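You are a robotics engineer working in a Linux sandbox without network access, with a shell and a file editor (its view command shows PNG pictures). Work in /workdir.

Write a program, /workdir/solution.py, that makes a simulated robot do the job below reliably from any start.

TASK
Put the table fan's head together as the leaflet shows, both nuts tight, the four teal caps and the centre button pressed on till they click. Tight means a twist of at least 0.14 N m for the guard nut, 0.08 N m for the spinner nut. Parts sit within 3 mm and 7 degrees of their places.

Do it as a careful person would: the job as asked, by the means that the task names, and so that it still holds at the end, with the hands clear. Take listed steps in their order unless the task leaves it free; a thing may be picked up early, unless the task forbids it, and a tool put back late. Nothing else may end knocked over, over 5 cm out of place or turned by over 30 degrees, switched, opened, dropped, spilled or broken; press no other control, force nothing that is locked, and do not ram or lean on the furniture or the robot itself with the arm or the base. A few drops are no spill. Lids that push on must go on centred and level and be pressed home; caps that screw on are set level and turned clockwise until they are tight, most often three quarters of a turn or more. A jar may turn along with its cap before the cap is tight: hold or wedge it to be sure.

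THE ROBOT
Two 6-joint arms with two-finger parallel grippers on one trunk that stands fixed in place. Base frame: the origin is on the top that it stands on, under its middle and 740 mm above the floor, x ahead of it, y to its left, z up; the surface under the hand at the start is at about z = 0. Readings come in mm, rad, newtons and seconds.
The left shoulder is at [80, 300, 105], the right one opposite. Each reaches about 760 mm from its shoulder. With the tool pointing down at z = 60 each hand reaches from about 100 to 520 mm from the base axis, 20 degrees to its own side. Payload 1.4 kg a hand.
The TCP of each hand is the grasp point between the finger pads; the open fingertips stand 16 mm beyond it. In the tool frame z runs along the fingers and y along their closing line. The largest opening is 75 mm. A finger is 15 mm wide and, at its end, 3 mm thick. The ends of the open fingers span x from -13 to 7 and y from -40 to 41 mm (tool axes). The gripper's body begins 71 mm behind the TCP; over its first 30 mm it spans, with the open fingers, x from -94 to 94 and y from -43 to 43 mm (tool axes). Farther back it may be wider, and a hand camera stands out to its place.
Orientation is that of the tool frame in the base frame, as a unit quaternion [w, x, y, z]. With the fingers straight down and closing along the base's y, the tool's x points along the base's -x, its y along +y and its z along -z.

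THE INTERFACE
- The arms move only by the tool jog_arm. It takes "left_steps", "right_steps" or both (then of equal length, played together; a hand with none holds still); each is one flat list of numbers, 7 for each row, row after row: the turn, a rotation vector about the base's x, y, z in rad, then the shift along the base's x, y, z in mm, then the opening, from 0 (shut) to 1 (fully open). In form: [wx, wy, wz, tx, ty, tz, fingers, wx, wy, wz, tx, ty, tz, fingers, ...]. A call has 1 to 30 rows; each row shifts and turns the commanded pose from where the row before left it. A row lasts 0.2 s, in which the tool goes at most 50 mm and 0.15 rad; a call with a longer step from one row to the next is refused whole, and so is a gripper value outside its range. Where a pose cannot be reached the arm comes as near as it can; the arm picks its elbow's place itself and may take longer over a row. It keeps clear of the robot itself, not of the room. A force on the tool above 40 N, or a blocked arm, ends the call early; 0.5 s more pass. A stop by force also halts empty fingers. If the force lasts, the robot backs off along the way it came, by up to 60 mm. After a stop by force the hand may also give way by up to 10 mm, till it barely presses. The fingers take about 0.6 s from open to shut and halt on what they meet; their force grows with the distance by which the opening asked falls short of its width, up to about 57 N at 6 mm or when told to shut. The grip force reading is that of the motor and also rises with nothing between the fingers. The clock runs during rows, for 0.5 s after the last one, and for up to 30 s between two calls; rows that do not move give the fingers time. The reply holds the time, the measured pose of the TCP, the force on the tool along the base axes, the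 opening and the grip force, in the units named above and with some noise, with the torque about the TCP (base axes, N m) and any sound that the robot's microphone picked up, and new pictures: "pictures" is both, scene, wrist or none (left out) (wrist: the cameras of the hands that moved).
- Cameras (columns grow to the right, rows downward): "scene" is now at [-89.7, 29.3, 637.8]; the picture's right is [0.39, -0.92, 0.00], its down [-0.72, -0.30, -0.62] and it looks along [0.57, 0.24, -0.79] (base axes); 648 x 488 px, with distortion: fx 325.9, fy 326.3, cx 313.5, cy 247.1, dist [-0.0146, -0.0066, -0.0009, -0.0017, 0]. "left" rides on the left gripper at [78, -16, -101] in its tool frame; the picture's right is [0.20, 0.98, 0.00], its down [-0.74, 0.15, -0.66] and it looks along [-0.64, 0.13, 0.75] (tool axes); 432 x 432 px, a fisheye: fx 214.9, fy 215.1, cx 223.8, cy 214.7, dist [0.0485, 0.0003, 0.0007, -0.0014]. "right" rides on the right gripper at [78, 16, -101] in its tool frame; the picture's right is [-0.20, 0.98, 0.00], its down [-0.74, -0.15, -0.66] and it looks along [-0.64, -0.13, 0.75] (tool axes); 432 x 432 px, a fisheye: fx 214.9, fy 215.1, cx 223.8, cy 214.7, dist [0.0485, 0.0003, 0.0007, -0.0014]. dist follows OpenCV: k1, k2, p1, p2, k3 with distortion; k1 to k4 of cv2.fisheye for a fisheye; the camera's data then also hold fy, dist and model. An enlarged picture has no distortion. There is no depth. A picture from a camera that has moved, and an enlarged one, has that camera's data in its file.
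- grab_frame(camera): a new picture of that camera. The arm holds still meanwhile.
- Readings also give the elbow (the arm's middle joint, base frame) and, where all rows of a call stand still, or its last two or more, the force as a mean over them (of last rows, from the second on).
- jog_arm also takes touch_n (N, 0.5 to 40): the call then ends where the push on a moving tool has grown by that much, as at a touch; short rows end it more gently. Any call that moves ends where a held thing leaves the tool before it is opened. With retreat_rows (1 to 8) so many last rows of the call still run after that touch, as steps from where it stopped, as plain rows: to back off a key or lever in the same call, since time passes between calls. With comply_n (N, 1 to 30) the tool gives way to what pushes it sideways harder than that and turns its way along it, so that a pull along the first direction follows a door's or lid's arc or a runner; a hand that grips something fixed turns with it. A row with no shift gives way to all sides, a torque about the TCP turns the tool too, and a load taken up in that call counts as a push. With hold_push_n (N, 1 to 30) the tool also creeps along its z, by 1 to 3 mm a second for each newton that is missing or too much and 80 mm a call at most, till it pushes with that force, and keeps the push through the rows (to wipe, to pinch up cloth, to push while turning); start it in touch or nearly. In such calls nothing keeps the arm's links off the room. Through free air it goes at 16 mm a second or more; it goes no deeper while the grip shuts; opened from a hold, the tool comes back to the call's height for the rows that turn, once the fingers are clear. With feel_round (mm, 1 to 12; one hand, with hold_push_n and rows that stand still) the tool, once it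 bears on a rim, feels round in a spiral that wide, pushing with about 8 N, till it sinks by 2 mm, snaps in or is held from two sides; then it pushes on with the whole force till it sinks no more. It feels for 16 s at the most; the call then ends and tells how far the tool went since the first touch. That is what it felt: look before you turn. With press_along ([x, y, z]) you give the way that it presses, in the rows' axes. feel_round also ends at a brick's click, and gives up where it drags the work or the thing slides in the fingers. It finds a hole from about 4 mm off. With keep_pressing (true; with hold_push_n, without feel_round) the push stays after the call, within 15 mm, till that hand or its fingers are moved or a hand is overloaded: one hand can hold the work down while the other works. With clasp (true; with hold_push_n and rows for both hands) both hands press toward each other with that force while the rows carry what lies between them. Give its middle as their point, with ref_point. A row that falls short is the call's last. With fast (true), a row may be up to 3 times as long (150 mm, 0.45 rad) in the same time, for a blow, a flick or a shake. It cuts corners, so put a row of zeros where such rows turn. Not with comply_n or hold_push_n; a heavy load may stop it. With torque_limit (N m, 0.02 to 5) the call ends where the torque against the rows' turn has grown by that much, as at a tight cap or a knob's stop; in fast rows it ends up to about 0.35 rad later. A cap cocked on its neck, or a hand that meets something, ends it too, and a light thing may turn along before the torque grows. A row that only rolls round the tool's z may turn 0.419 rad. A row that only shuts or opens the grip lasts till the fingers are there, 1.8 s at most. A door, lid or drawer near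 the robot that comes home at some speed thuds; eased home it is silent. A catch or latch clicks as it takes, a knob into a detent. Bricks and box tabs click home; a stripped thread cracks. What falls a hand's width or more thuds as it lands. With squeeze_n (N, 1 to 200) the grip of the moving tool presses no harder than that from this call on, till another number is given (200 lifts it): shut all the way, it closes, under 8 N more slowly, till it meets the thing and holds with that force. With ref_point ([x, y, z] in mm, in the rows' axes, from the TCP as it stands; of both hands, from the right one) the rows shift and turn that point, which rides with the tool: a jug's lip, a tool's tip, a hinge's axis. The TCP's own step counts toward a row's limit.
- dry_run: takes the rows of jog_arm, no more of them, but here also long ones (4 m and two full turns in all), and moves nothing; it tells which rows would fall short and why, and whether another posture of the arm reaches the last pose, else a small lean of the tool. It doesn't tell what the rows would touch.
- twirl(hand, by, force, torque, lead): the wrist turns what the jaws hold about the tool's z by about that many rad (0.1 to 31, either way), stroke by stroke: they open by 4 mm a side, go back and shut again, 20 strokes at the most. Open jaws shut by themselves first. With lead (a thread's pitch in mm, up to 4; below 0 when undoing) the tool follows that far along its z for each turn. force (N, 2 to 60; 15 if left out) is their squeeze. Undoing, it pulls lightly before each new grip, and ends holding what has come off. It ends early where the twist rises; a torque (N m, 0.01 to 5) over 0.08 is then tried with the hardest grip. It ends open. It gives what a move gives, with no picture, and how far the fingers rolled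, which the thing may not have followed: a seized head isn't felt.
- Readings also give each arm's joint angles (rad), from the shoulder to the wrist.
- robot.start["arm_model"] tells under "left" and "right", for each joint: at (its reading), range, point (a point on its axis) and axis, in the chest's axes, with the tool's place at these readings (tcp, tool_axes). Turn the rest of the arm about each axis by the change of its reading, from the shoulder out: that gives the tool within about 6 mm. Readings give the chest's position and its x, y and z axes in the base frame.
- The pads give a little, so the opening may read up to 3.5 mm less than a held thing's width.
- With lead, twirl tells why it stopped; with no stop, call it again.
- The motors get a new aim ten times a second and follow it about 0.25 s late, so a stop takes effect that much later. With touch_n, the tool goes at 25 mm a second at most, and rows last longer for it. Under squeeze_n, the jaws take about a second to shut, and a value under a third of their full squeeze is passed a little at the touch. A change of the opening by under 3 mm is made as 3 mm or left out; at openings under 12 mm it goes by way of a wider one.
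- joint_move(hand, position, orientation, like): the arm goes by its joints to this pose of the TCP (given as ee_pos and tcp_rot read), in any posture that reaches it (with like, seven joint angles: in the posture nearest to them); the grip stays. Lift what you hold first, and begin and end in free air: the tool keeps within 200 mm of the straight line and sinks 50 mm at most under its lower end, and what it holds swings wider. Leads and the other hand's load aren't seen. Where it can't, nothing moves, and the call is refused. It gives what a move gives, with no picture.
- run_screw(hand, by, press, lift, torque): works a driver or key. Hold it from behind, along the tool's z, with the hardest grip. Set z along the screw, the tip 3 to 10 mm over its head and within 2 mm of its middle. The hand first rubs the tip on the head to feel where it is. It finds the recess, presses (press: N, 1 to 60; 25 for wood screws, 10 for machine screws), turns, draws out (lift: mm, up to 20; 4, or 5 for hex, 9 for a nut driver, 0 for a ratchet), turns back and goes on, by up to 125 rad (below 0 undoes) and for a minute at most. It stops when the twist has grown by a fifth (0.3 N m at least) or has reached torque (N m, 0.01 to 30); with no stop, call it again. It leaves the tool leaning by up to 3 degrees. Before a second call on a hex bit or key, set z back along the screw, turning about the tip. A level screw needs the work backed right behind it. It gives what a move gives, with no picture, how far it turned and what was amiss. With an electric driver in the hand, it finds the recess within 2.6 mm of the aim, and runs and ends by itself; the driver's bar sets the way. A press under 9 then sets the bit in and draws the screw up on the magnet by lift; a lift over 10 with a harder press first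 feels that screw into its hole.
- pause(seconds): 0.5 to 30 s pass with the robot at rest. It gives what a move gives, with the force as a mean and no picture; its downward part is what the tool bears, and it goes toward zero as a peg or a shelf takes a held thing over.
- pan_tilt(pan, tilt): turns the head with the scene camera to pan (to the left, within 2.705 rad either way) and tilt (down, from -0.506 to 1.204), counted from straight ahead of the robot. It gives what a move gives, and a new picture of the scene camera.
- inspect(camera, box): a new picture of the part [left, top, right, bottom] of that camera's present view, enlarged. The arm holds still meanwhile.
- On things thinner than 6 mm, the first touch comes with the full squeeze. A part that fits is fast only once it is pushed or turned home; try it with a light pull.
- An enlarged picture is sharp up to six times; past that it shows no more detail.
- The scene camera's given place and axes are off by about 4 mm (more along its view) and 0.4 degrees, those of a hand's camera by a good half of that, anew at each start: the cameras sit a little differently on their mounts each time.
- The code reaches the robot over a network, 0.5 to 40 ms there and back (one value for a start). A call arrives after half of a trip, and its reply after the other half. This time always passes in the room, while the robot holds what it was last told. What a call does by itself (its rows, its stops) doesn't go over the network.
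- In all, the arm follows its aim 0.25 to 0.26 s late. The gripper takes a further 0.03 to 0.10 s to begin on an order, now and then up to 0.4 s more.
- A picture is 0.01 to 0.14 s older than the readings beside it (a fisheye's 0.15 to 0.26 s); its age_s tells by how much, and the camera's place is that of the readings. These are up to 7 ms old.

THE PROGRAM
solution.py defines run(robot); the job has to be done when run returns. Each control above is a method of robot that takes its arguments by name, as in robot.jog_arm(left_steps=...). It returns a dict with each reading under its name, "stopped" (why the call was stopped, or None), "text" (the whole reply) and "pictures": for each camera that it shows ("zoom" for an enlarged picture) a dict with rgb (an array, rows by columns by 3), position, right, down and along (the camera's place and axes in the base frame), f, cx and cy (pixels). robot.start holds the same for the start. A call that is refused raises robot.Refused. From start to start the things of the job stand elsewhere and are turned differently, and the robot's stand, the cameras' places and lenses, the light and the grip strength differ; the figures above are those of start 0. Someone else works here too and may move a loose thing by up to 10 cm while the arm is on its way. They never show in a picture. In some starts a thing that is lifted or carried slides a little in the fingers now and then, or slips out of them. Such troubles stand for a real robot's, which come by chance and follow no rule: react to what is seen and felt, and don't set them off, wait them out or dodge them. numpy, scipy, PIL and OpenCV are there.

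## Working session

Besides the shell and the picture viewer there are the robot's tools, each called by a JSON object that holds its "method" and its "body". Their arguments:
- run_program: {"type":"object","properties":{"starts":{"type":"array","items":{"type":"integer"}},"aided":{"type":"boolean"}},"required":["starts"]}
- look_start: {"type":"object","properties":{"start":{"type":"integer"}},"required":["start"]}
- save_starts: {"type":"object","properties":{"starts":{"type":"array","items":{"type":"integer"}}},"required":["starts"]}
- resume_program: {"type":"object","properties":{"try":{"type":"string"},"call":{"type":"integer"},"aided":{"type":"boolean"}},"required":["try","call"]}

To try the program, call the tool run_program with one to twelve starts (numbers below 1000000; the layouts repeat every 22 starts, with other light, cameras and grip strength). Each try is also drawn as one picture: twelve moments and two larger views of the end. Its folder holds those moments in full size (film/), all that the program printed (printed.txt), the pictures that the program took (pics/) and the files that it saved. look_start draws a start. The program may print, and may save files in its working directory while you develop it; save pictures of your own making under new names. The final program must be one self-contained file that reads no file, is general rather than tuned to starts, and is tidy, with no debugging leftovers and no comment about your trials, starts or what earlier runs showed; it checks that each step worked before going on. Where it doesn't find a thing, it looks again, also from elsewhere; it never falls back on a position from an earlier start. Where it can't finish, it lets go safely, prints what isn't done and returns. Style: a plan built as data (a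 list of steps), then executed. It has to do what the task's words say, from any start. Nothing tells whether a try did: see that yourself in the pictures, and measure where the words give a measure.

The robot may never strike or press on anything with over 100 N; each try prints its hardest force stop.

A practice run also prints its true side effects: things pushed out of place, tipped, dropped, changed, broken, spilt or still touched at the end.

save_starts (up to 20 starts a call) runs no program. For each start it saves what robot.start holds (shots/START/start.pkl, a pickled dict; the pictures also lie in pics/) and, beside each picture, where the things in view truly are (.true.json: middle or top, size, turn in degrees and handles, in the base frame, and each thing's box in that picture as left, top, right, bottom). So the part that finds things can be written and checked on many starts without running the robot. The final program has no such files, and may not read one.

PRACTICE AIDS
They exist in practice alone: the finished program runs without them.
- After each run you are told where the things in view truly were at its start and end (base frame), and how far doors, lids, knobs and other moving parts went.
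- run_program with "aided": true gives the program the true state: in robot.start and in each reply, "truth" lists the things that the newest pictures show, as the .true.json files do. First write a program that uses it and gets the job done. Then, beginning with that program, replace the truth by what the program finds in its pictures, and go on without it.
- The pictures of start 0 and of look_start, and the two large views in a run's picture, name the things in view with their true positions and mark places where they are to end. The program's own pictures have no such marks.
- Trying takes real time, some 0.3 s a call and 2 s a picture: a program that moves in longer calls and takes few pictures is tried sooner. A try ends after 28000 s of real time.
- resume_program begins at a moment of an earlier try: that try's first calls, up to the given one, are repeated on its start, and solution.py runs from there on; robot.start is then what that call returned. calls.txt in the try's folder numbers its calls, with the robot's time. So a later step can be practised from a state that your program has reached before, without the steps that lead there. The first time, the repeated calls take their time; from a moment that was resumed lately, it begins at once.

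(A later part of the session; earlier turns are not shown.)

```bash
cd /workdir/dev; cat h_find.py g_spot.py n_plan.py
```

```text
# ---------------------------------------------------------------- finding the parts

COUNTS = {REAR_GUARD: 1, FRONT_GUARD: 1, PROPELLER: 1, GUARD_NUT: 1, BUTTON: 1, SPINNER_NUT: 1, CAP: 4, STAND: 1, SPACER: 1}
LOOKOUTS = [(490, -8), (340, -20), (200, -50), (170, -12)]
SPARE_LOOKOUTS = [(340, 2), (470, -22), (420, -35), (270, -35), (180, -70), (180, 15), (490, 3)]
CALIBRATION_STANCES = [(-110, 100, 165, 0, 25), (-10, 0, 160, 0, 35), (0, 0, 145, 40, 35), (0, 0, 145, -40, 35), (0, 0, 180, 0, 50),
                       (-45, 0, 130, 0, 18), (65, -15, 170, 15, 45), (-75, 40, 100, -30, 25), (-60, -50, 130, 35, 28)]
UNCALIBRATED = (10, 10, 10, 0.1, 0.1, 0.1)
DEPTHS = (0, -0.03, 0.03, -0.06, 0.06)


class Finder(Bench):
    """Finds the parts, and the arm's own errors."""

    def __init__(self, robot):
        super().__init__(robot)
        self.bare = np.zeros(GRID.shape[:2], bool)

    def all_of(self, kind):
        return [part for part in self.parts if part.kind is kind]

    def charts(self, lookouts):
        """A chart from each lookout (distance from the arm's base, bearing in degrees) that the hand can get to."""
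        hand = self.hand
        for distance, bearing in lookouts:
            distance = np.clip(distance, 170, 490)
            height, lean = (np.interp(distance, (170, 200, 340, 490), row) for row in ((150, 168, 168, 175), (5, 10, 10, 30)))
            hand.opening = 0.0
            try:
                self.travel(gripping(np.r_[self.arm.pivots[0, :2], height] + distance * heading(bearing * DEG), bearing * DEG, lean * DEG))
            except Trouble as trouble:
                say('lookout', distance, bearing, trouble)
                continue
            chart = Chart(hand.frame(), carry(hand.at, finger_mesh(hand.width).points).reshape(2, -1, 3))
            show(chart.view, [part.screen for part in self.parts], f'lookout {distance:.0f} {bearing:.0f}')
            yield chart

    def find_housing(self):
        for chart in self.charts([(300, -15)] + LOOKOUTS + SPARE_LOOKOUTS):
            for score, place in chart.spots(HOUSING, 3):
                part = Part(HOUSING, pose(place))
                guesses = [at for start in deepened(part.at, chart.view.eye, DEPTHS) for at in turned(start, HOUSING, 12)]
                fit, _ = self.sight(part, 40, UNCALIBRATED, guesses)
                say('housing', f'{score:.2f} {fit.quality:.2f}', place, fit.at[:3, 3], yaw_of(fit.at) / DEG)
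                if fit.quality > LOOKS[HOUSING].trusted:
                    part.at = upright(np.r_[fit.at[:2, 3], BOARD], yaw_of(fit.at))
                    self.housing, self.parts = part, [part]
                    return
        raise Trouble("the housing is not to be seen")

    def find_fingers(self):
        """Corrects the camera's mount by where the fingers show in its pictures; tells whether they did."""
        hand, mesh, sigma = self.hand, finger_mesh(self.hand.width), (3, 3, 3, 1e-5, 1e-5, 1e-5)
        tips = [carry(hand.at, [(x, side * (hand.width / 2 + 3), z) for x in (-20, 7) for z in (-20, 16)]) for side in (-1, 1)]
        both, *each = [hand.zoom(points) for points in (np.vstack(tips), *tips)]
        fit = locate(both, mesh, deepened(hand.at, both.eye, (0, -0.02, 0.02)), 6, sigma)
        fit = refine(each, mesh, fit.at, hand.at, sigma, reaches=(8, 6, 4, 3))
        for view in each: show(view, [(mesh, fit.at)], "fingers", fit)
        say('fingers', f'{fit.quality:.2f}', gap(fit.at, hand.at)[:3])
        if fit.quality > 0.35:
            hand.mount = inverse(fit.at) @ both.camera
        return fit.quality > 0.35

    def calibrate(self):
        """Learns the arm's errors from the housing, seen in several postures."""
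        hand, housing, fingers_found = self.hand, self.housing, False
        out, hand.opening = heading(self.arm.bearing(housing.place)), FULL_OPENING
        for along, beside, height, swing, lean in CALIBRATION_STANCES:
            point = housing.place + along * out + beside * np.cross(UP, out) + height * UP
            try:
                self.travel(gripping(point, self.arm.bearing(point) + swing * DEG, lean * DEG))
            except Trouble as trouble:
                say('stance', trouble)
                continue
            fingers_found = fingers_found or self.find_fingers()
            learnt = len(self.arm.sightings)
            guesses = deepened(housing.at, (hand.at @ hand.mount)[:3, 3], DEPTHS if learnt < 3 else (0,))
            fit, view = self.sight(housing, 6 if learnt >= 3 else 16 if learnt else 30, UNCALIBRATED, guesses)
            say(' cal', f'{fit.quality:.2f}', gap(fit.at, housing.at) * K6)
            if fit.quality > 0.45:
                self.arm.learn(view.joints, view.read, fit, housing.at)
        if len(self.arm.sightings) < 6 or not fingers_found:
            raise Trouble("too few pictures show the housing and the fingers clearly")
        housing.at = self.arm.anchor() @ housing.at

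    def is_taken(self, part):
        """Whether another known thing stands where this one is thought to be."""
        middle = part.ball[0][None]
        for other in self.others(part):
            if {part.kind, other.kind} not in ({BUTTON, STAND}, {SPACER, PEG}):
                rings = other.rings()
                rings = rings[rings[:, 4] < BOARD + 40] * [1, 1, 0, 1, 0, 1] + [0, 0, 0, 0, 0, 30]
                if clearance(middle, rings) < 0.6 * min(part.kind.radius, 20):
                    return True
        return False

    def recognise(self, part, chart, near=None):
        """Looks for the part in the chart, wherever no other known thing stands; tells whether it was found."""
        spots = chart.spots(part.kind)
        if near is not None:
            spots.append((0.51, np.r_[near[:2], BOARD]))
            spots.sort(key=lambda spot: np.linalg.norm(spot[1] - near) / 400 - spot[0])
        tried = 0
        for score, place in spots:
            part.at = pose(place)
            if tried < 3 and not self.is_taken(part):
                tried += 1
                say('spot', part.kind.name, f'{score:.2f}', place)
                if (self.sight_lying(part, 6 + 0.15 * part.kind.radius) or score > 0.5 and self.sight_tipped(part)) and not self.is_taken(part):
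                    return True
        return False

    def sight_tipped(self, part):
        """Finds a small part that lies tipped at about its place; tells whether it did."""
        if part.kind not in (BUTTON, CAP, SPINNER_NUT):
            return False
        middle, centred = part.ball[0], pose(-UP * part.kind.height / 2)
        guesses = [pose(middle, turn(heading(way) * tilt * DEG)) @ centred
                   for tilt in (25, 45, 65, 90) for way in np.arange(12) * 30 * DEG]
        fit, _ = self.sight(part, 14, TIPPED, guesses, level=True)
        say(' tipped', f'{fit.quality:.2f}', fit.count, fit.at[:3, 3], tilt_of(fit.at) / DEG)
        if fit.quality < LOOKS[part.kind].trusted + 0.1 or fit.count < 25:
            return False
        part.at = fit.at
        return True

    def missing(self):
        return [kind for kind, count in COUNTS.items() if len(self.all_of(kind)) < count]

    def survey(self):
        """Finds all the parts, and the bare stretches of the board."""
        for number, chart in enumerate(self.charts(LOOKOUTS + SPARE_LOOKOUTS), 1):
            self.bare |= chart.bare > 0.5
            for kind in self.missing():
                while kind in self.missing() and self.recognise(part := Part(kind, np.eye(4)), chart):
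                    self.parts.append(part)
            if number >= len(LOOKOUTS) and set(self.missing()) <= {STAND}:
                return
        raise Trouble("not to be seen: " + ", ".join(kind.name for kind in self.missing() if kind is not STAND))

    def search(self, part):
        """Finds a part again that is not where it was."""
        last = part.at
        distance, bearing = np.linalg.norm((part.place - self.arm.pivots[0])[:2]), self.arm.bearing(part.place) / DEG
        nearby = [(distance - 30, bearing), (distance - 110, bearing + 12), (distance + 30, bearing - 12)]
        for chart in self.charts(nearby + LOOKOUTS + SPARE_LOOKOUTS):
            if self.recognise(part, chart, last[:3, 3]):
                return
            part.at = last
        raise Trouble(f"the {part.kind.name} is not to be seen")


# ---------------------------------------------------------------- spotting things from afar

CELL = 2.0
GRID = np.stack(np.meshgrid(np.arange(0, 1000, CELL), np.arange(-200, 560, CELL), indexing="ij"), -1)


class Look:
    """How a kind shows: its tint against the board (log ratios of red and of blue to green, and of the brightness),
    the bands that bear it (inner and outer radius, height), the quality of a fit that can be trusted, and the heights
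    over the board at which it may stand."""

    def __init__(self, tint, bands, trusted=0.5, feet=(0.0,)):
        self.tint, self.bands, self.trusted, self.feet = np.array(tint), bands, trusted, feet

    def likeness(self, tints):
        """How far each tint is this one's, from 0 to 1."""
        strength = math.hypot(*self.tint[:2])
        spread = np.array([0.04 + 0.2 * strength] * 2 + [0.25 + 0.4 * strength])
        own, tints = self.tint / spread, tints / spread
        share = np.clip(tints @ own / (own @ own), 0, 1.3)
        return (np.minimum(share, 1) ** 2 * np.exp(-((tints - share[..., None] * own) ** 2).sum(-1) / 2)).astype(np.float32)


LOOKS = {
    HOUSING: Look((0.19, -0.05, 0.55), [(12, 28, 62)]),
    REAR_GUARD: Look((0.12, 0.04, 0.5), [(78, 82, 29), (17, 26, 3)]),
    FRONT_GUARD: Look((0.12, 0.04, 0.5), [(78, 82, 5), (9, 21, 42)]),
    PROPELLER: Look((-0.42, 0.42, 0.13), [(5, 14, 20), (28, 56, 9)]),
    GUARD_NUT: Look((0.11, 0.09, 0.26), [(12, 18, 12)], 0.38),
    SPINNER_NUT: Look((0.72, -0.62, 0.13), [(0, 10, 13)]),
    BUTTON: Look((0.36, -0.73, 0.39), [(0, 14, 13)]),
    STAND: Look((0.37, -0.28, 0.34), [(8, 12, 8)]),
    CAP: Look((-0.62, 0.06, 0.05), [(0, 5.5, 12)]),
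    SPACER: Look((0.12, 0.08, -0.6), [(0, 6, 6)], 0.4, (PEG_SHOULDER, 0.0)),
}


def tints_of(rgb, blur):
    red, green, blue = np.moveaxis(np.log(cv2.GaussianBlur(rgb.astype(np.float32), (0, 0), blur) + 4), -1, 0)
    return np.dstack([red - green, blue - green, (red + green + blue) / 3])


def band_mean(image, inner, outer):
    span = np.arange(-math.ceil(outer / CELL), math.ceil(outer / CELL) + 1) * CELL
    radius = np.hypot(*np.meshgrid(span, span))
    kernel = ((radius >= inner) & (radius <= outer)).astype(np.float32)
    return cv2.filter2D(image, -1, kernel / kernel.sum(), borderType=cv2.BORDER_CONSTANT)


class Chart:
    """A wide view, laid out on level grids. fingers holds the points of each finger."""

    RANGE = 440.0

    def __init__(self, view, fingers):
        self.view, self.levels = view, {}
        pixels = np.dstack(np.indices(view.rgb.shape[:2])[::-1])
        self.free = view.shows(pixels).astype(np.uint8)
        for finger in view.pixels(fingers):
            cv2.fillConvexPoly(self.free, cv2.convexHull(finger.astype(np.int32)), 0)
            self.free[int(np.percentile(finger[:, 1], 80)):] = 0
        self.free = cv2.erode(self.free, np.ones((7, 7), np.uint8)).astype(np.float32)
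        self.near = np.linalg.norm(GRID - view.eye[:2], axis=-1) < self.RANGE
        ground = np.linalg.norm(view.on_level(pixels, BOARD) - view.eye, axis=-1) < self.RANGE
        tints = tints_of(view.rgb, 2.5)[ground & (self.free > 0)]
        board = np.median(tints[np.argsort(tints[:, 0] + tints[:, 1])[:len(tints) // 5]], 0)
        board = np.median(tints[np.abs(tints - board)[:, :2].max(1) < 0.08], 0)
        self.tints = tints_of(view.rgb, 0.7) - board
        self.bare = (np.abs(self.laid(tints_of(view.rgb, 1.7) - board, BOARD)[..., :2]).max(-1) < 0.07) * self.seen(BOARD)

    def laid(self, image, z):
        if z not in self.levels:
            self.levels[z] = self.view.pixels(np.dstack([GRID, np.full(GRID.shape[:2], z)]))
        return sample(image, self.levels[z])

    def seen(self, z):
        return self.laid(self.free, z) * self.near

    def spots(self, kind, most=8):
        """The likeliest places of things of this kind, on or next to the board, each with its score."""
        look = LOOKS[kind]
        like, foot = look.likeness(self.tints) * self.free, BOARD + look.feet[0]
        score = 1.0
        for inner, outer, height in look.bands:
            seen = band_mean(self.seen(foot + height), inner, outer)
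            score = score * band_mean(self.laid(like, foot + height) * self.near, inner, outer).clip(0) / np.maximum(seen, 0.75)
        around = np.minimum(self.laid(like, foot), self.laid(like, foot + look.bands[0][2]))
        edge = max(outer for _, outer, _ in look.bands) * 1.15 + 4
        score = score ** (1 / len(look.bands)) - band_mean(around, edge, edge + 8)
        score *= np.minimum(band_mean(self.bare, kind.radius, kind.radius + 24) / 0.15, 1) * (GRID[..., 1] > OWN_SIDE)
        found = []
        while len(found) < most and score.max() > 0.3:
            cell = np.unravel_index(np.argmax(score), score.shape)
            found.append((float(score[cell]), np.r_[GRID[cell], foot]))
            score[np.linalg.norm(GRID - GRID[cell], axis=-1) < min(1.8 * kind.radius, 45) + 3] = 0
        return found


# ---------------------------------------------------------------- the job

GUARD_NUT_TWIST, SPINNER_NUT_TWIST = 0.33, 0.21
QUARTERS = (0, 90, 180, 270)


def preparation(fitter):
    return [
        ("find the housing", fitter.find_housing),
        ("learn the arm's errors", fitter.calibrate),
        ("find the parts", fitter.survey),
        ("clear the way for the guards", fitter.clear_the_way),
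    ]


def assembly(fitter):
    """The leaflet's steps, each as its name, its action and that action's arguments."""
    housing = fitter.housing
    rear, guard_nut, spacer, propeller, spinner, front, button = (
        fitter.all_of(kind)[0] for kind in (REAR_GUARD, GUARD_NUT, SPACER, PROPELLER, SPINNER_NUT, FRONT_GUARD, BUTTON))
    collar = Seat(housing, 65 * UP, [(50, 3.0), (12, 0.6)], rest=6.0, swing=45)
    shaft_end = Seat(housing, 107 * UP, [(8, 0.6)], rest=6.4, swing=45)
    return [
        ("put the rear guard on", fitter.slip_on, rear,
         Seat(housing, REAR_GUARD_FOOT * UP, [(53, 2.5), (15, 1.2), (2.5, 0.4)], push=1.0, turns=QUARTERS)),
        ("start the guard nut", fitter.start_thread, guard_nut, collar),
        ("tighten the guard nut", fitter.screw, guard_nut, collar, GUARD_NUT_TWIST),
        ("put the spacer on", fitter.slip_on, spacer, Seat(housing, 77 * UP, [(38, 0.6)])),
        ("put the propeller on", fitter.slip_on, propeller, Seat(housing, 87 * UP, [(28, 0.6)])),
        ("start the spinner nut", fitter.start_thread, spinner, shaft_end),
        ("tighten the spinner nut", fitter.screw, spinner, shaft_end, SPINNER_NUT_TWIST),
        ("put the front guard on", fitter.close_cage, front, Seat(rear, FRONT_GUARD_FOOT * UP, [(14, 0.6)], push=1.5, turns=QUARTERS)),
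        *[(f"press cap {number} on", fitter.snap_cap_on, Seat(rear, PIN_PLACES[pin] + 37 * UP, [(11, 0.6)], rest=1.4), 18)
          for number, pin in enumerate((3, 0, 2, 1), 1)],
        ("press the centre button on", fitter.snap_on, button, Seat(rear, (FRONT_GUARD_FOOT + 36.6) * UP, [(5.4, 0.6)], rest=1.4), 28),
    ]


def execute(fitter, steps, tries=6):
    """Does the steps in their order, each one again where it goes wrong; gives the names of those that are not done."""
    for number, (name, action, *arguments) in enumerate(steps):
        for attempt in range(tries):
            try:
                begin(fitter, name)
                if attempt:
                    fitter.recover()
                action(*arguments)
                break
            except (Trouble, fitter.robot.Refused) as trouble:
                print(f"{name}: {trouble}")
        else:
            return [step[0] for step in steps[number:]]
    return []


def run(robot):
    fitter = Fitter(robot)
    undone = execute(fitter, preparation(fitter))
    undone = undone + ["put the head together"] if undone else execute(fitter, assembly(fitter))
    undone += execute(fitter, [("take the hand clear", fitter.withdraw)])
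    print("Not done: " + "; ".join(undone) if undone else "The fan's head is put together.")
```

```bash
cd /workdir/dev; cat j_fit.py
```

```text
# ---------------------------------------------------------------- fitting parts

HOST = np.array([1.5, 1.5, 1.5, 0.01, 0.01, 0.02])
ALL_ROUND = np.vstack([np.eye(3), -np.eye(3), [(x, y, z) for x in (-0.7, 0.7) for y in (-0.7, 0.7) for z in (-0.7, 0.7)]])
STROKE, PITCH = 56 * DEG, 1.0


def is_astray(seat, there, most):
    """Whether a part with this pose in the seat's frame lies over most mm beside it, or is turned off it."""
    return math.hypot(*there[:2, 3]) > most or seat.keyed and abs(wrap(yaw_of(there), 90 * DEG)) > 4.5 * DEG


class Fitter(Handler):
    """Sets parts on their seats, screws them tight and presses them home."""

    def seen_seat(self, seat, close):
        """The seat's pose as it shows from here, in a picture of its host and in the close one."""
        host, mesh, screens = seat.host, seat.host.kind.mesh, self.screens(seat.host)
        fit, view = self.sight(host, 3, HOST)
        for far in (1, 2):
            if view is not None and (far == 1 or fit.quality < 0.4):
                fits = [refine([view], mesh, shifted(host.at, 2.5 * far * way), host.at, far * HOST, screens, (8, 6, 4, 3, 2)) for way in ALL_ROUND]
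                fit = max(fit, *fits, key=lambda found: found.quality)
        if fit.quality < 0.33:
            say(' host lost', f'{fit.quality:.2f}')
            return seat.at
        fit = refine([view, close or view], mesh, fit.at, host.at, HOST, screens, (14, 8, 5, 3, 2))
        say(' host', f'{fit.quality:.2f}', gap(fit.at, host.at) * K6)
        host.local = host.local @ upright((0, 0, 0), 0.5 * yaw_of(inverse(host.at) @ fit.at))
        return fit.at @ seat.local

    def shown_on(self, seat):
        """Where the held part shows in the seat's frame."""
        return inverse(self.seen_seat(seat, self.check_hold())) @ self.held.at

    def line_up(self, seat, angle, gate, within):
        """Brings the held part, turned by the angle, by sight to just over a gate; gives its pose on the seat."""
        for tries_left in range(4, -1, -1):
            home = self.seen_seat(seat, self.check_hold()) @ upright((0, 0, 0), angle)
            if not seat.keyed:
                home = home @ upright((0, 0, 0), yaw_of(inverse(home) @ self.held.at))
            miss = gap(self.held.at, home @ pose(gate * UP))
            say(' miss', miss * K6)
            off, height = math.hypot(*miss[:2]), miss[2]
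            if math.hypot(*miss[3:5]) > 6 * DEG:
                raise Trouble(f"the {self.held.kind.name} has slid in the fingers")
            if not tries_left or off < within * (1.8 - tries_left / 5) and 0 < height < 4.5 and np.linalg.norm(miss[3:]) < 1.5 * DEG:
                return home
            height = 5.0 if off > within + 1.5 or height < 0.5 else min(max(height - 1.5, 2.2), 3.0)
            self.hand.settle(home @ pose((gate + height) * UP) @ inverse(self.in_hand), 0.7 * within, 1.5, 5)

    def feel(self, seat, home, depth):
        """Slides the held part to and fro across its place on the seat, till it sinks by about the depth."""
        hand, drift, top = self.hand, np.zeros(3), self.hand.at[2, 3]
        level = (inverse(home) @ hand.at @ self.in_hand)[2, 3]
        for count in range(10):
            aside = (2.2 + 0.2 * count) * heading(2.7 * count)
            part = shifted(home @ upright((level - 0.5) * UP, seat.keyed * 2.5 * DEG * math.sin(1.9 * count)), drift + aside)
            hand.follow([part @ inverse(self.in_hand)], 1.0, [0.7 * seat.push], after=0)
            off = (hand.at @ self.in_hand - home)[:3, 3]
            say('  feel', off, 'aside', aside[:2], 'drift', drift[:2], f'yaw {yaw_of(inverse(home) @ hand.at @ self.in_hand) / DEG:.1f}', hand.force)
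            if hand.at[2, 3] < top - 0.7 * depth:
                break
            drift[:2] -= 0.3 * off[:2]

    def let_down(self, seat, home, gate, floor):
        """Lets the held part down through a gate as far as the floor; tells whether it then shows below the gate."""
        hand, depth = self.hand, min(3.5, gate - floor)

        def tool(height):
            return home @ pose(height * UP) @ inverse(self.in_hand)

        hand.sink(tool(gate - depth), seat.push)
        for tries_left in range(3, -1, -1):
            there = self.shown_on(seat)
            state(self, f' over {there[:3, 3]} yaw {wrap(yaw_of(there), 90 * DEG) / DEG:.1f}')
            home = self.held.at @ inverse(there) @ upright((0, 0, 0), yaw_of(there) - seat.keyed * wrap(yaw_of(there), 90 * DEG))
            if is_astray(seat, there, 5.0) or there[2, 3] >= gate - depth / 2 and not tries_left:
                hand.ease()
                hand.settle(tool(gate + 6), 2.0, 1.5)
                return False
            if there[2, 3] < gate - depth / 2:
                break
            self.feel(seat, home, depth)
        if there[2, 3] > floor + 4:
            hand.glide(tool(floor + 3), 4.0)
        if there[2, 3] > floor + 1 and floor == seat.rest:
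            hand.sink(tool(floor), seat.push)
        return True

    def set_on(self, part, seat):
        """Takes the part and lets it down on its seat; it stays in the fingers."""
        if self.held is part and (seat.failures % 2 == 0 or not self.set_ways(part, self.in_hand, seat)):
            self.move_aside(part, seat)
        seat.failures += 1
        if self.held is not part:
            self.take(part, seat)
        angle = self.bring(seat)
        for (gate, within), floor in zip(seat.gates, [below + 3 for below, _ in seat.gates[1:]] + [seat.rest]):
            if not any(self.let_down(seat, self.line_up(seat, angle, gate, within), gate, floor) for _ in range(2)):
                raise Trouble(f"the {part.kind.name} does not go on")

    def seen_on(self, part, seat):
        """Where the part, with the fingers off it, shows in its seat's frame; None if it does not show."""
        kind = part.kind
        fit, view = self.sight(part, 4, HELD, [part.at] if kind.radius > 30 else turned(part.at, kind, 3))
        if fit.quality < 0.8 * LOOKS[kind].trusted:
            say(' on', kind.name, 'lost', f'{fit.quality:.2f}')
            return None
        there = inverse(self.seen_seat(seat, view)) @ fit.at
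        say(' on', kind.name, f'{fit.quality:.2f}', there[:3, 3], f'tilt {tilt_of(there) / DEG:.1f} yaw {yaw_of(there) / DEG:.1f}')
        return there

    def confirm(self, part, seat):
        """Checks by sight that the part, just let go of, sits on its seat."""
        for _ in range(3):
            there = self.seen_on(part, seat)
            if there is not None and not is_astray(seat, there, 2.5) and there[2, 3] < 1.8 and tilt_of(there) < 4 * DEG:
                break
            self.rise(12)
        else:
            if there is not None:
                part.at = seat.at @ there
                raise Trouble(f"the {part.kind.name} does not sit right")
            there = inverse(seat.at) @ part.at
        seat.receive(part, 0.0, yaw_of(there))

    def slip_on(self, part, seat):
        """Puts on a part that lies on its seat by its weight."""
        self.set_on(part, seat)
        self.hand.ease()
        self.release()
        self.confirm(part, seat)

    def close_cage(self, front, seat):
        """Puts the front guard on; from then on both guards are one thing to the camera."""
        self.slip_on(front, seat)
        self.parts.remove(front)
        seat.host.kind = CAGE

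    def arc(self, tool_at, end):
        """The tool's poses, given by their azimuth, from here to the end azimuth or as far as the arm gets."""
        poses, joints, start = [], self.hand.joints, stance_of(self.hand.at)[0]
        for azimuth in np.linspace(start, end, 1 + math.ceil(abs(end - start) / 0.135 + 1e-6))[1:]:
            joints = self.arm.solve(tool_at(azimuth), joints, 0.03)
            if joints is not None:
                poses.append(tool_at(azimuth))
            elif poses:
                break
            else:
                joints = self.hand.joints
        return poses

    def start_thread(self, nut, seat):
        """Sets the nut on its thread, turns it, and checks that it then holds against a light pull."""
        hand, bearing = self.hand, self.arm.bearing(seat.at[:3, 3])
        if self.held is not nut or np.linalg.norm(carry(inverse(seat.at), (hand.at @ self.in_hand)[:3, 3] - seat.rest * UP)) > 4:
            self.set_on(nut, seat)
        first, axis = hand.at, pose(nut.place)
        poses = [first] + self.arc(lambda azimuth: axis @ upright((0, 0, 0), azimuth - stance_of(first)[0]) @ inverse(axis) @ first, bearing - STROKE)
        hand.follow(poses, 12.0, [3.0] * len(poses))
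        hand.rest()
        state(self, ' started')
        hand.ease()
        low = hand.at
        hand.follow([low], 10.0, [-1.3], after=2)
        hand.rest()
        state(self, ' pulled')
        caught = hand.at[2, 3] - low[2, 3] < 3
        if not caught and self.shown_on(seat)[2, 3] > seat.rest + 2:
            hand.glide(shifted(low, 12 * UP), 4.0)
            raise Trouble(f"the {nut.kind.name} does not catch its thread")
        hand.follow([low])
        self.release()
        seat.receive(nut, seat.rest)

    def screw(self, nut, seat, twist):
        """Runs the nut down its thread, stroke by stroke, and tightens it with the twist (N m)."""
        hand, bearing, grip = self.hand, self.arm.bearing(nut.place), GRIPS[nut.kind]
        height, stiff, hand.opening = (inverse(seat.at) @ nut.at)[2, 3], False, grip.opening

        def tool_at(azimuth):
            return gripping(seat.at[:3, 3] + (height + 3.5) * UP - 2.5 * heading(azimuth), azimuth, grip.lean)

        azimuth = np.clip(stance_of(hand.at)[0], bearing - 40 * DEG, bearing + 40 * DEG)
        self.travel(shifted(tool_at(azimuth), 16 * UP))
        hand.settle(tool_at(azimuth), 1.5, 2.0)
        for stroke in range(50):
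            hand.opening = grip.opening
            hand.follow(self.arc(tool_at, bearing + (0.5 if stiff else 1) * STROKE), 30.0, before=1)
            if stiff or stroke % 4 == 0:
                hand.rest()
                hand.trim(0.5)
                there = self.seen_on(nut, seat)
                height = height if there is None else max(there[2, 3], 0.0)
            if stiff and height < 1.3:
                if self.tighten(tool_at, twist):
                    hand.set_fingers(grip.opening)
                    self.rise(22)
                    seat.receive(nut)
                    return
                stiff = False
            else:
                hand.opening = 0.0
                hand.follow(self.arc(tool_at, bearing - STROKE), 30.0, before=1, after=2, squeeze_n=14, torque_limit=0.6 * twist)
                state(self, f' stroke {stroke}')
                stiff, height = bool(hand.stopped), max(0.0, height - PITCH * STROKE / math.pi)
            seat.receive(nut, height)
        raise Trouble(f"the {nut.kind.name} does not get tight")

    def tighten(self, tool_at, twist):
        """Turns on in small steps till the twist is felt, as the mean of three of them; tells whether it was."""
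        hand, felt, azimuth = self.hand, [0.0, 0.0], stance_of(self.hand.at)[0]
        hand.settle(tool_at(azimuth), 1.0, 1.2)
        hand.set_fingers(0, squeeze_n=45)
        width = hand.width
        for step in range(1, 16):
            hand.follow([tool_at(azimuth - step * 4 * DEG)], 10.0, [0.7], after=2)
            felt.append(hand.moment[2])
            say('  twist', step * 4, f'{(azimuth - stance_of(hand.at)[0]) / DEG:.1f}', hand.moment, hand.width, hand.tip)
            if np.mean(felt[-3:]) > twist or hand.width < width - 1.5:
                break
        hand.ease()
        return np.mean(felt[-3:]) > twist

    def push_home(self, most):
        """Pushes the held part straight down, harder and harder up to most (N), till it clicks; tells whether it did."""
        hand, start = self.hand, self.hand.at
        with contextlib.suppress(Trouble):
            for push in np.arange(7, most, 2.0):
                if not hand.has_clicked():
                    hand.follow([shifted(start, (hand.at[2, 3] - start[2, 3] - 0.5) * UP)], 6.0, [push], after=3)
                    state(self, f' push {push}')
        hand.follow([start], 10.0)
        hand.ease()
        return hand.has_clicked()

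    def grip_anew(self, part, height):
        """Opens the fingers a little round a part that sits on its seat, and takes it again at that height."""
        hand, stance = self.hand, stance_of(self.hand.at)
        part.at = hand.at @ self.in_hand
        hand.set_fingers(GRIPS[part.kind].width + 3.5)
        for _ in range(2):
            fit, _ = self.sight(part, 3, HELD)
            part.at = fit.at if fit.quality > 0.3 else part.at
            say(' anew', f'{fit.quality:.2f}', carry(inverse(part.at), hand.tip))
            hand.settle(gripping(carry(part.at, height * UP), *stance), 0.8, 0.5)
        hand.set_fingers(0, squeeze_n=40)
        self.in_hand = inverse(hand.at) @ part.at
        state(self, f' anew {carry(inverse(part.at), hand.tip)}')

    def snap_on(self, part, seat, most, higher_grips=()):
        """Sets the part on and pushes it till it clicks; where a finger may bear on the guard first, it is gripped higher."""
        self.hand.sounds.clear()
        self.set_on(part, seat)
        clicked = self.push_home(most)
        for height in higher_grips:
            if not clicked and self.has_hold():
                self.grip_anew(part, height)
                clicked = self.push_home(most)
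        if not clicked:
            self.hand.glide(shifted(self.hand.at, seat.rise * UP), 3.0)
            raise Trouble(f"the {part.kind.name} does not click")
        self.release()
        seat.receive(part)

    def snap_cap_on(self, seat, most):
        """Presses on that one of the loose caps which is the handiest for the pin."""
        if seat.part is None:
            caps = [cap for cap in self.all_of(CAP) if cap.host is None]
            seat.part = best_first(((self.ways_to_take(cap, seat) or [(-99, None)])[0][0], cap) for cap in caps)[0][1]
        self.snap_on(seat.part, seat, most, (11.3, 12.0, 12.5))

    def recover(self):
        """Brings things into a known state after a step has gone wrong."""
        hand, part = self.hand, self.held
        hand.rest()
        self.hand.ease()
        if part is not None and not self.has_hold():
            part.at, self.held = pose(np.r_[(hand.at @ self.in_hand)[:2, 3], BOARD]), None
            hand.set_fingers(GRIPS[part.kind].opening)
            self.rise(30)
            self.search(part)
        elif part is None:
            hand.set_fingers(hand.width + 10)
            self.rise(22)

    def withdraw(self):
        """Puts down what is still held and takes the hand clear of the fan."""
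        if self.has_hold():
            self.move_aside(self.held)
        next(self.charts(LOOKOUTS[-1:] + LOOKOUTS), None)
```

```bash
cd /workdir/dev; cat f_hand.py; cat x_debug.py; cat x6.py; cat full.py
```

```text
# ---------------------------------------------------------------- the hand and its camera

FULL_OPENING = 75.0
STILL = np.zeros(6)


class Trouble(Exception):
    """A move or a step has not gone as it should."""


def camera_of(picture):
    return pose(picture["position"], rotation_of([picture["right"], picture["down"], picture["along"]]))


class Hand:
    """The left hand, moved and seen in true coordinates.

    aim holds the joint angles at which the last command is expected to leave the arm; moves are steps from there.
    """

    def __init__(self, robot):
        self.robot, self.arm, self.opening = robot, Arm(robot.start), FULL_OPENING
        self.sounds = []
        self.note(robot.pause(seconds=0.5))
        self.aim = self.here()
        self.lens = robot.grab_frame(camera="left")["pictures"]["left"]
        self.mount = inverse(self.read) @ camera_of(self.lens)

    def note(self, reply):
        w, x, y, z = reply["left_tcp_rot"]
        self.read = pose(reply["left_ee_pos"], Rotation.from_quat([x, y, z, w]).as_matrix())
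        self.joints = np.array(reply["left_joint angles"])[self.arm.moving]
        self.force, self.moment = np.array(reply.get("left_mean force", reply["left_force"])), np.array(reply["left_moment"])
        self.width, self.stopped, self.reply = reply["left_gripper_width"], reply["stopped"], reply
        self.sounds += [line for line in reply["text"].splitlines() if line.startswith("heard")]

    def rest(self):
        """Waits till the arm stands still."""
        stopped = self.stopped
        for _ in range(5):
            before = self.read
            self.note(self.robot.pause(seconds=0.5))
            if np.linalg.norm(gap(self.read, before)[:3]) < 0.8:
                break
        self.stopped = stopped

    @property
    def at(self):
        return self.arm.true_pose(self.joints, self.read)

    @property
    def tip(self):
        return carry(self.at, TIP)

    def here(self):
        """The joint readings, refined by the pose reading."""
        joints = self.arm.solve(self.at, self.joints, -1.0)
        return self.joints if joints is None else joints

    def trim(self, share=1.0):
        """Corrects the aim by where the arm has come to rest in free air."""
        self.aim = self.aim + share * (self.here() - self.aim)

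    def rows(self, path, pace):
        """Rows for jog_arm along a path of joint angles, and the angles after each; the tool goes at most pace mm in a row."""
        rows, stops = [], []
        for start, end in zip(path, path[1:]):
            count = 1
            while np.abs(end - start).max() > 1e-6:
                joints = [start + (end - start) * k / count for k in range(count + 1)]
                poses = [self.arm.read_pose(angles) for angles in joints]
                steps = np.array([gap(b, a) for a, b in zip(poses, poses[1:])])
                excess = max(np.linalg.norm(steps[:, :3], axis=1).max() / pace, np.linalg.norm(steps[:, 3:], axis=1).max() / 0.145)
                if excess <= 1:
                    rows, stops = rows + list(steps), stops + joints[1:]
                    break
                count = max(count + 1, int(count * excess))
        return rows, stops

    def flat(self, rows):
        return [float(value) for row in rows for value in (*row[3:], *row[:3], self.opening / FULL_OPENING)]

    def drive(self, path, pace=20.0, before=0, after=1, **options):
        """Commands a path of joint angles, with so many still rows before and after it."""
        low, high = self.arm.limits.T
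        rows, stops = self.rows([self.aim, *(np.clip(joints, low + 0.01, high - 0.01) for joints in path)], pace)
        stops = [self.aim] * before + stops + [stops[-1] if stops else self.aim] * after
        rows = [STILL] * before + rows + [STILL] * after
        for first in range(0, len(rows), 30):
            self.note(self.robot.jog_arm(left_steps=self.flat(rows[first:first + 30]), **options))
            self.aim = self.here() if self.stopped else stops[:first + 30][-1]
            if self.stopped and "torque" in self.stopped:
                break
            if self.stopped:
                raise Trouble(f"the arm was stopped: {self.stopped.split(';')[0]}")

    def chain(self, poses):
        """The joint angles that lead from here through the poses, as nearly as the arm gets to them."""
        path = [self.joints]
        for goal in poses:
            joints, off = self.arm.nearest(goal, path[-1])
            if off > 8:
                raise Trouble("a pose is out of reach")
            path.append(joints)
        return path[1:]

    def follow(self, poses, pace=20.0, pushes=None, **options):
        """Goes through the poses; at each it pushes down with its one of the pushes (N)."""
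        path = self.chain(poses)
        if pushes is not None:
            path = [joints + self.arm.strain(joints, TIP, -push * UP) for joints, push in zip(path, pushes)]
        self.drive(path, pace, **options)

    def glide(self, goal, pace=20.0, **options):
        """Moves along a straight line."""
        self.follow(between(self.at, goal), pace, **options)

    def settle(self, goal, across=0.6, upright=1.2, tries=7):
        """Creeps to the goal, in free air, till the readings are that near to it."""
        for _ in range(tries):
            miss = gap(goal, self.at)
            if math.hypot(*miss[:2]) < across and abs(miss[2]) < upright and np.linalg.norm(miss[3:]) < DEG:
                break
            self.trim(0.9)
            self.glide(goal, np.clip(np.linalg.norm(miss[:3]) / 6, 0.5, 6.0))

    def sink(self, goal, push):
        """Creeps straight down till the tool is at the goal; where it bears on something before that, it pushes down (N)."""
        self.trim()
        height = self.at[2, 3] - goal[2, 3]
        for left in np.arange(height - 2.5, -6.0, -2.5):
            self.follow([shifted(goal, left * UP)], 0.7)
            if self.at[2, 3] < goal[2, 3] + 0.3:
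                return
            if self.force[2] > 2.0:
                break
        self.follow([shifted(goal, (self.at[2, 3] - goal[2, 3] - 0.5) * UP)], 2.0, [push], after=2)

    def ease(self):
        """Takes any push off."""
        self.drive([self.here()], 10.0)

    def set_fingers(self, opening, **options):
        self.opening = min(opening, FULL_OPENING)
        self.drive([], **options)

    def has_clicked(self):
        return any("snap" in sound or "click" in sound for sound in self.sounds)

    def view_of(self, picture):
        view = View(picture, self.at @ self.mount)
        view.joints, view.read = self.joints, self.read
        return view

    def frame(self):
        return self.view_of(self.robot.grab_frame(camera="left")["pictures"]["left"])

    def zoom(self, points, border=4.0):
        """An enlarged view of the points and a border (mm) around them, or None if they are out of sight."""
        wide = View(self.lens, self.at @ self.mount)
        pixels = wide.pixels(points)
        pixels = pixels[wide.shows(pixels)]
        if len(pixels) < 0.3 * len(points):
            return None
        middle = (pixels.min(0) + pixels.max(0)) / 2
        half = max(np.ptp(pixels, axis=0).max() / 2 + border * wide.scale(np.mean(points, 0)), 30)
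        box = np.clip(np.r_[middle - half, middle + half], 0, np.tile(wide.size - 1, 2))
        return self.view_of(self.robot.inspect(camera="left", box=[float(edge) for edge in box])["pictures"]["zoom"])

    def fingers(self):
        return finger_mesh(self.width), self.at


def between(start, goal, length=12.0, angle=0.1):
    """Poses along the straight line from start (left out) to goal."""
    step = gap(goal, start)
    count = math.ceil(max(np.linalg.norm(step[:3]) / length, np.linalg.norm(step[3:]) / angle, 1e-6))
    return [nudged(start, step * k / count) for k in range(1, count + 1)]

import os, pickle, time, sys, types, glob, traceback, builtins
np.set_printoptions(formatter={'float': lambda v: f'{v:.2f}'}, linewidth=200)
K6 = np.array([1, 1, 1, 1 / DEG, 1 / DEG, 1 / DEG])
SHOWN = [0]; LOG = open('log.txt', 'w', buffering=1); T0 = time.time(); CURRENT = []
def say(*a): builtins.print(f'[{SHOWN[0]}]', *a, file=LOG)
def print(*a): builtins.print(f'[{SHOWN[0]}]', *a); say('!!', *a)
def show(view, items, name, fit=None, screens=()):
    os.makedirs('dbg', exist_ok=True); SHOWN[0] += 1
    names = {id(k.mesh): k.name for k in globals().values() if isinstance(k, Kind)}
    ref = lambda items: [(names.get(id(m), 2 * m.points[:, 1].__abs__().min()), a) for m, a in items]
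    pickle.dump(dict(jpg=cv2.imencode('.jpg', view.rgb, [1, 97])[1], camera=view.camera, focal=view.focal, middle=view.middle, fisheye=view.fisheye,
                     name=name + (f' q{fit.quality:.2f} n{fit.count}' if fit else ''), items=ref(items), screens=ref(screens), truth=CURRENT[:]), open(f'dbg/{SHOWN[0]:03d}.pkl', 'wb'))
class Counter:
    def __init__(s, robot, n=0): s.r, s.n, s.start, s.Refused = robot, n, robot.start, robot.Refused
    def __getattr__(s, k):
        f = getattr(s.r, k)
        def g(**kw):
            s.n += 1; r = f(**kw)
            if k in ('inspect', 'grab_frame'): CURRENT[:] = r.get('truth') or []
            if k in ('jog_arm', 'pause'):
                extra = [l[:110] for l in r['text'].split('\n') if l[:4] not in ('left', 'righ', 'ches', 'head', '') and l[:2] != 't:']
                if extra: say('   >>', extra)
            return r
        return g
def _module():
    m = types.ModuleType(__name__); m.__dict__.update(globals()); sys.modules[__name__] = m
class _P(pickle.Pickler):
    def persistent_id(s, o):
        if isinstance(o, Kind): return ('kind', o.name)
        if isinstance(o, Counter): return ('robot', '')
        if isinstance(o, HandBulk): return ('bulk', '')
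class _U(pickle.Unpickler):
    def find_class(s, m, n):
        return globals()[n] if m in ('<run_path>', '__main__') else super().find_class(m, n)
    def persistent_load(s, p):
        return s.robot if p[0] == 'robot' else HandBulk() if p[0] == 'bulk' else {k.name: k for k in globals().values() if isinstance(k, Kind)}[p[1]]
def begin(b, name):
    b.hand.reply = dict(t=b.hand.reply['t'], left_gripper_force=0); os.makedirs('ck', exist_ok=True)
    _module(); _P(open(f'ck/{b.robot.n}.pkl', 'wb')).dump((b, b.robot.n, name)); say('==', name, 'call', b.robot.n, f't{b.hand.reply["t"]:.0f} wall{time.time() - T0:.0f} cpu{time.process_time():.0f}')
def restore(robot, run, call):
    _module(); u = _U(open(f'/workdir/runs/{run}/ck/{call}.pkl', 'rb')); u.robot = Counter(robot)
    b, u.robot.n, name = u.load()
    b.arm.limits[2, 0] = 0.3; b.came_from = getattr(b, 'came_from', b.held and b.held.at)
    return b, name
def state(b, tag=''):
    h = b.hand; az, ln = stance_of(h.at)
    say(f'{tag} t{h.reply["t"]:.0f} tip', carry(h.at, TIP), f'az{az / DEG:.1f} lean{ln / DEG:.1f} w{h.width} g{h.reply["left_gripper_force"]}', 'F', h.force, 'M', h.moment)
_run = run
def run(robot):
    try: _run(Counter(robot))
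    except Exception: print(traceback.format_exc()[-700:])
    say('== end', f'wall{time.time() - T0:.0f} cpu{time.process_time():.0f}')
def resume(robot, name, call, last=None):
    b, step = restore(robot, name, call)
    steps = preparation(b); names = [s[0] for s in steps]
    if step in names:
        if execute(b, steps[names.index(step):]): return
        step = None
    if not b.all_of(FRONT_GUARD):
        cage = b.all_of(CAGE)[0]; cage.kind = REAR_GUARD; b.parts.append(Part(FRONT_GUARD, np.eye(4))); steps = assembly(b); b.parts.pop(); cage.kind = CAGE
    else: steps = assembly(b)
    names = [s[0] for s in steps]
    print(execute(b, steps[names.index(step) if step else 0:names.index(last) + 1 if last else None]))
    if not last: execute(b, [("withdraw", b.withdraw)])

JOBS = {'14': (159, 'put the rear guard on'), '12': (650, 'put the front guard on'), '19': (698, 'press cap 2 on'), '8': (642, 'press cap 2 on'),
        '6': (377, 'tighten the spinner nut'), '13': (336, None), '2': (430, 'tighten the spinner nut'), '4': (704, 'put the front guard on')}
def run(robot):
    for start, (call, last) in JOBS.items():
        line = open(f'/workdir/runs/038_start{start}/calls.txt').read().split('\n')[call - 1].split()
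        if abs(float(line[1]) - robot.start['t']) < 0.3:
            return resume(robot, '038_start' + start, call, last)
    print('no job', robot.start['t'])
exec(open('/workdir/dev/tools.py').read())
_load('g_room','g_spot','h_bench','h_find','i_grip','j_fit','n_plan')
_src=open('/workdir/dev/x_debug.py').read()
exec(_src[_src.index('class _U'):_src.index('def begin')])
K6 = np.array([1, 1, 1, 1 / DEG, 1 / DEG, 1 / DEG])
say=print
def show(*a,**k): pass
class FakeRobot:
    class Refused(Exception): pass
    def dry_run(s,**k): return dict(text='')
def ck(run,c):
    u=_U(open(f'/workdir/runs/{run}/ck/{c}.pkl','rb')); u.robot=FakeRobot()
    return u.load()[0]
```

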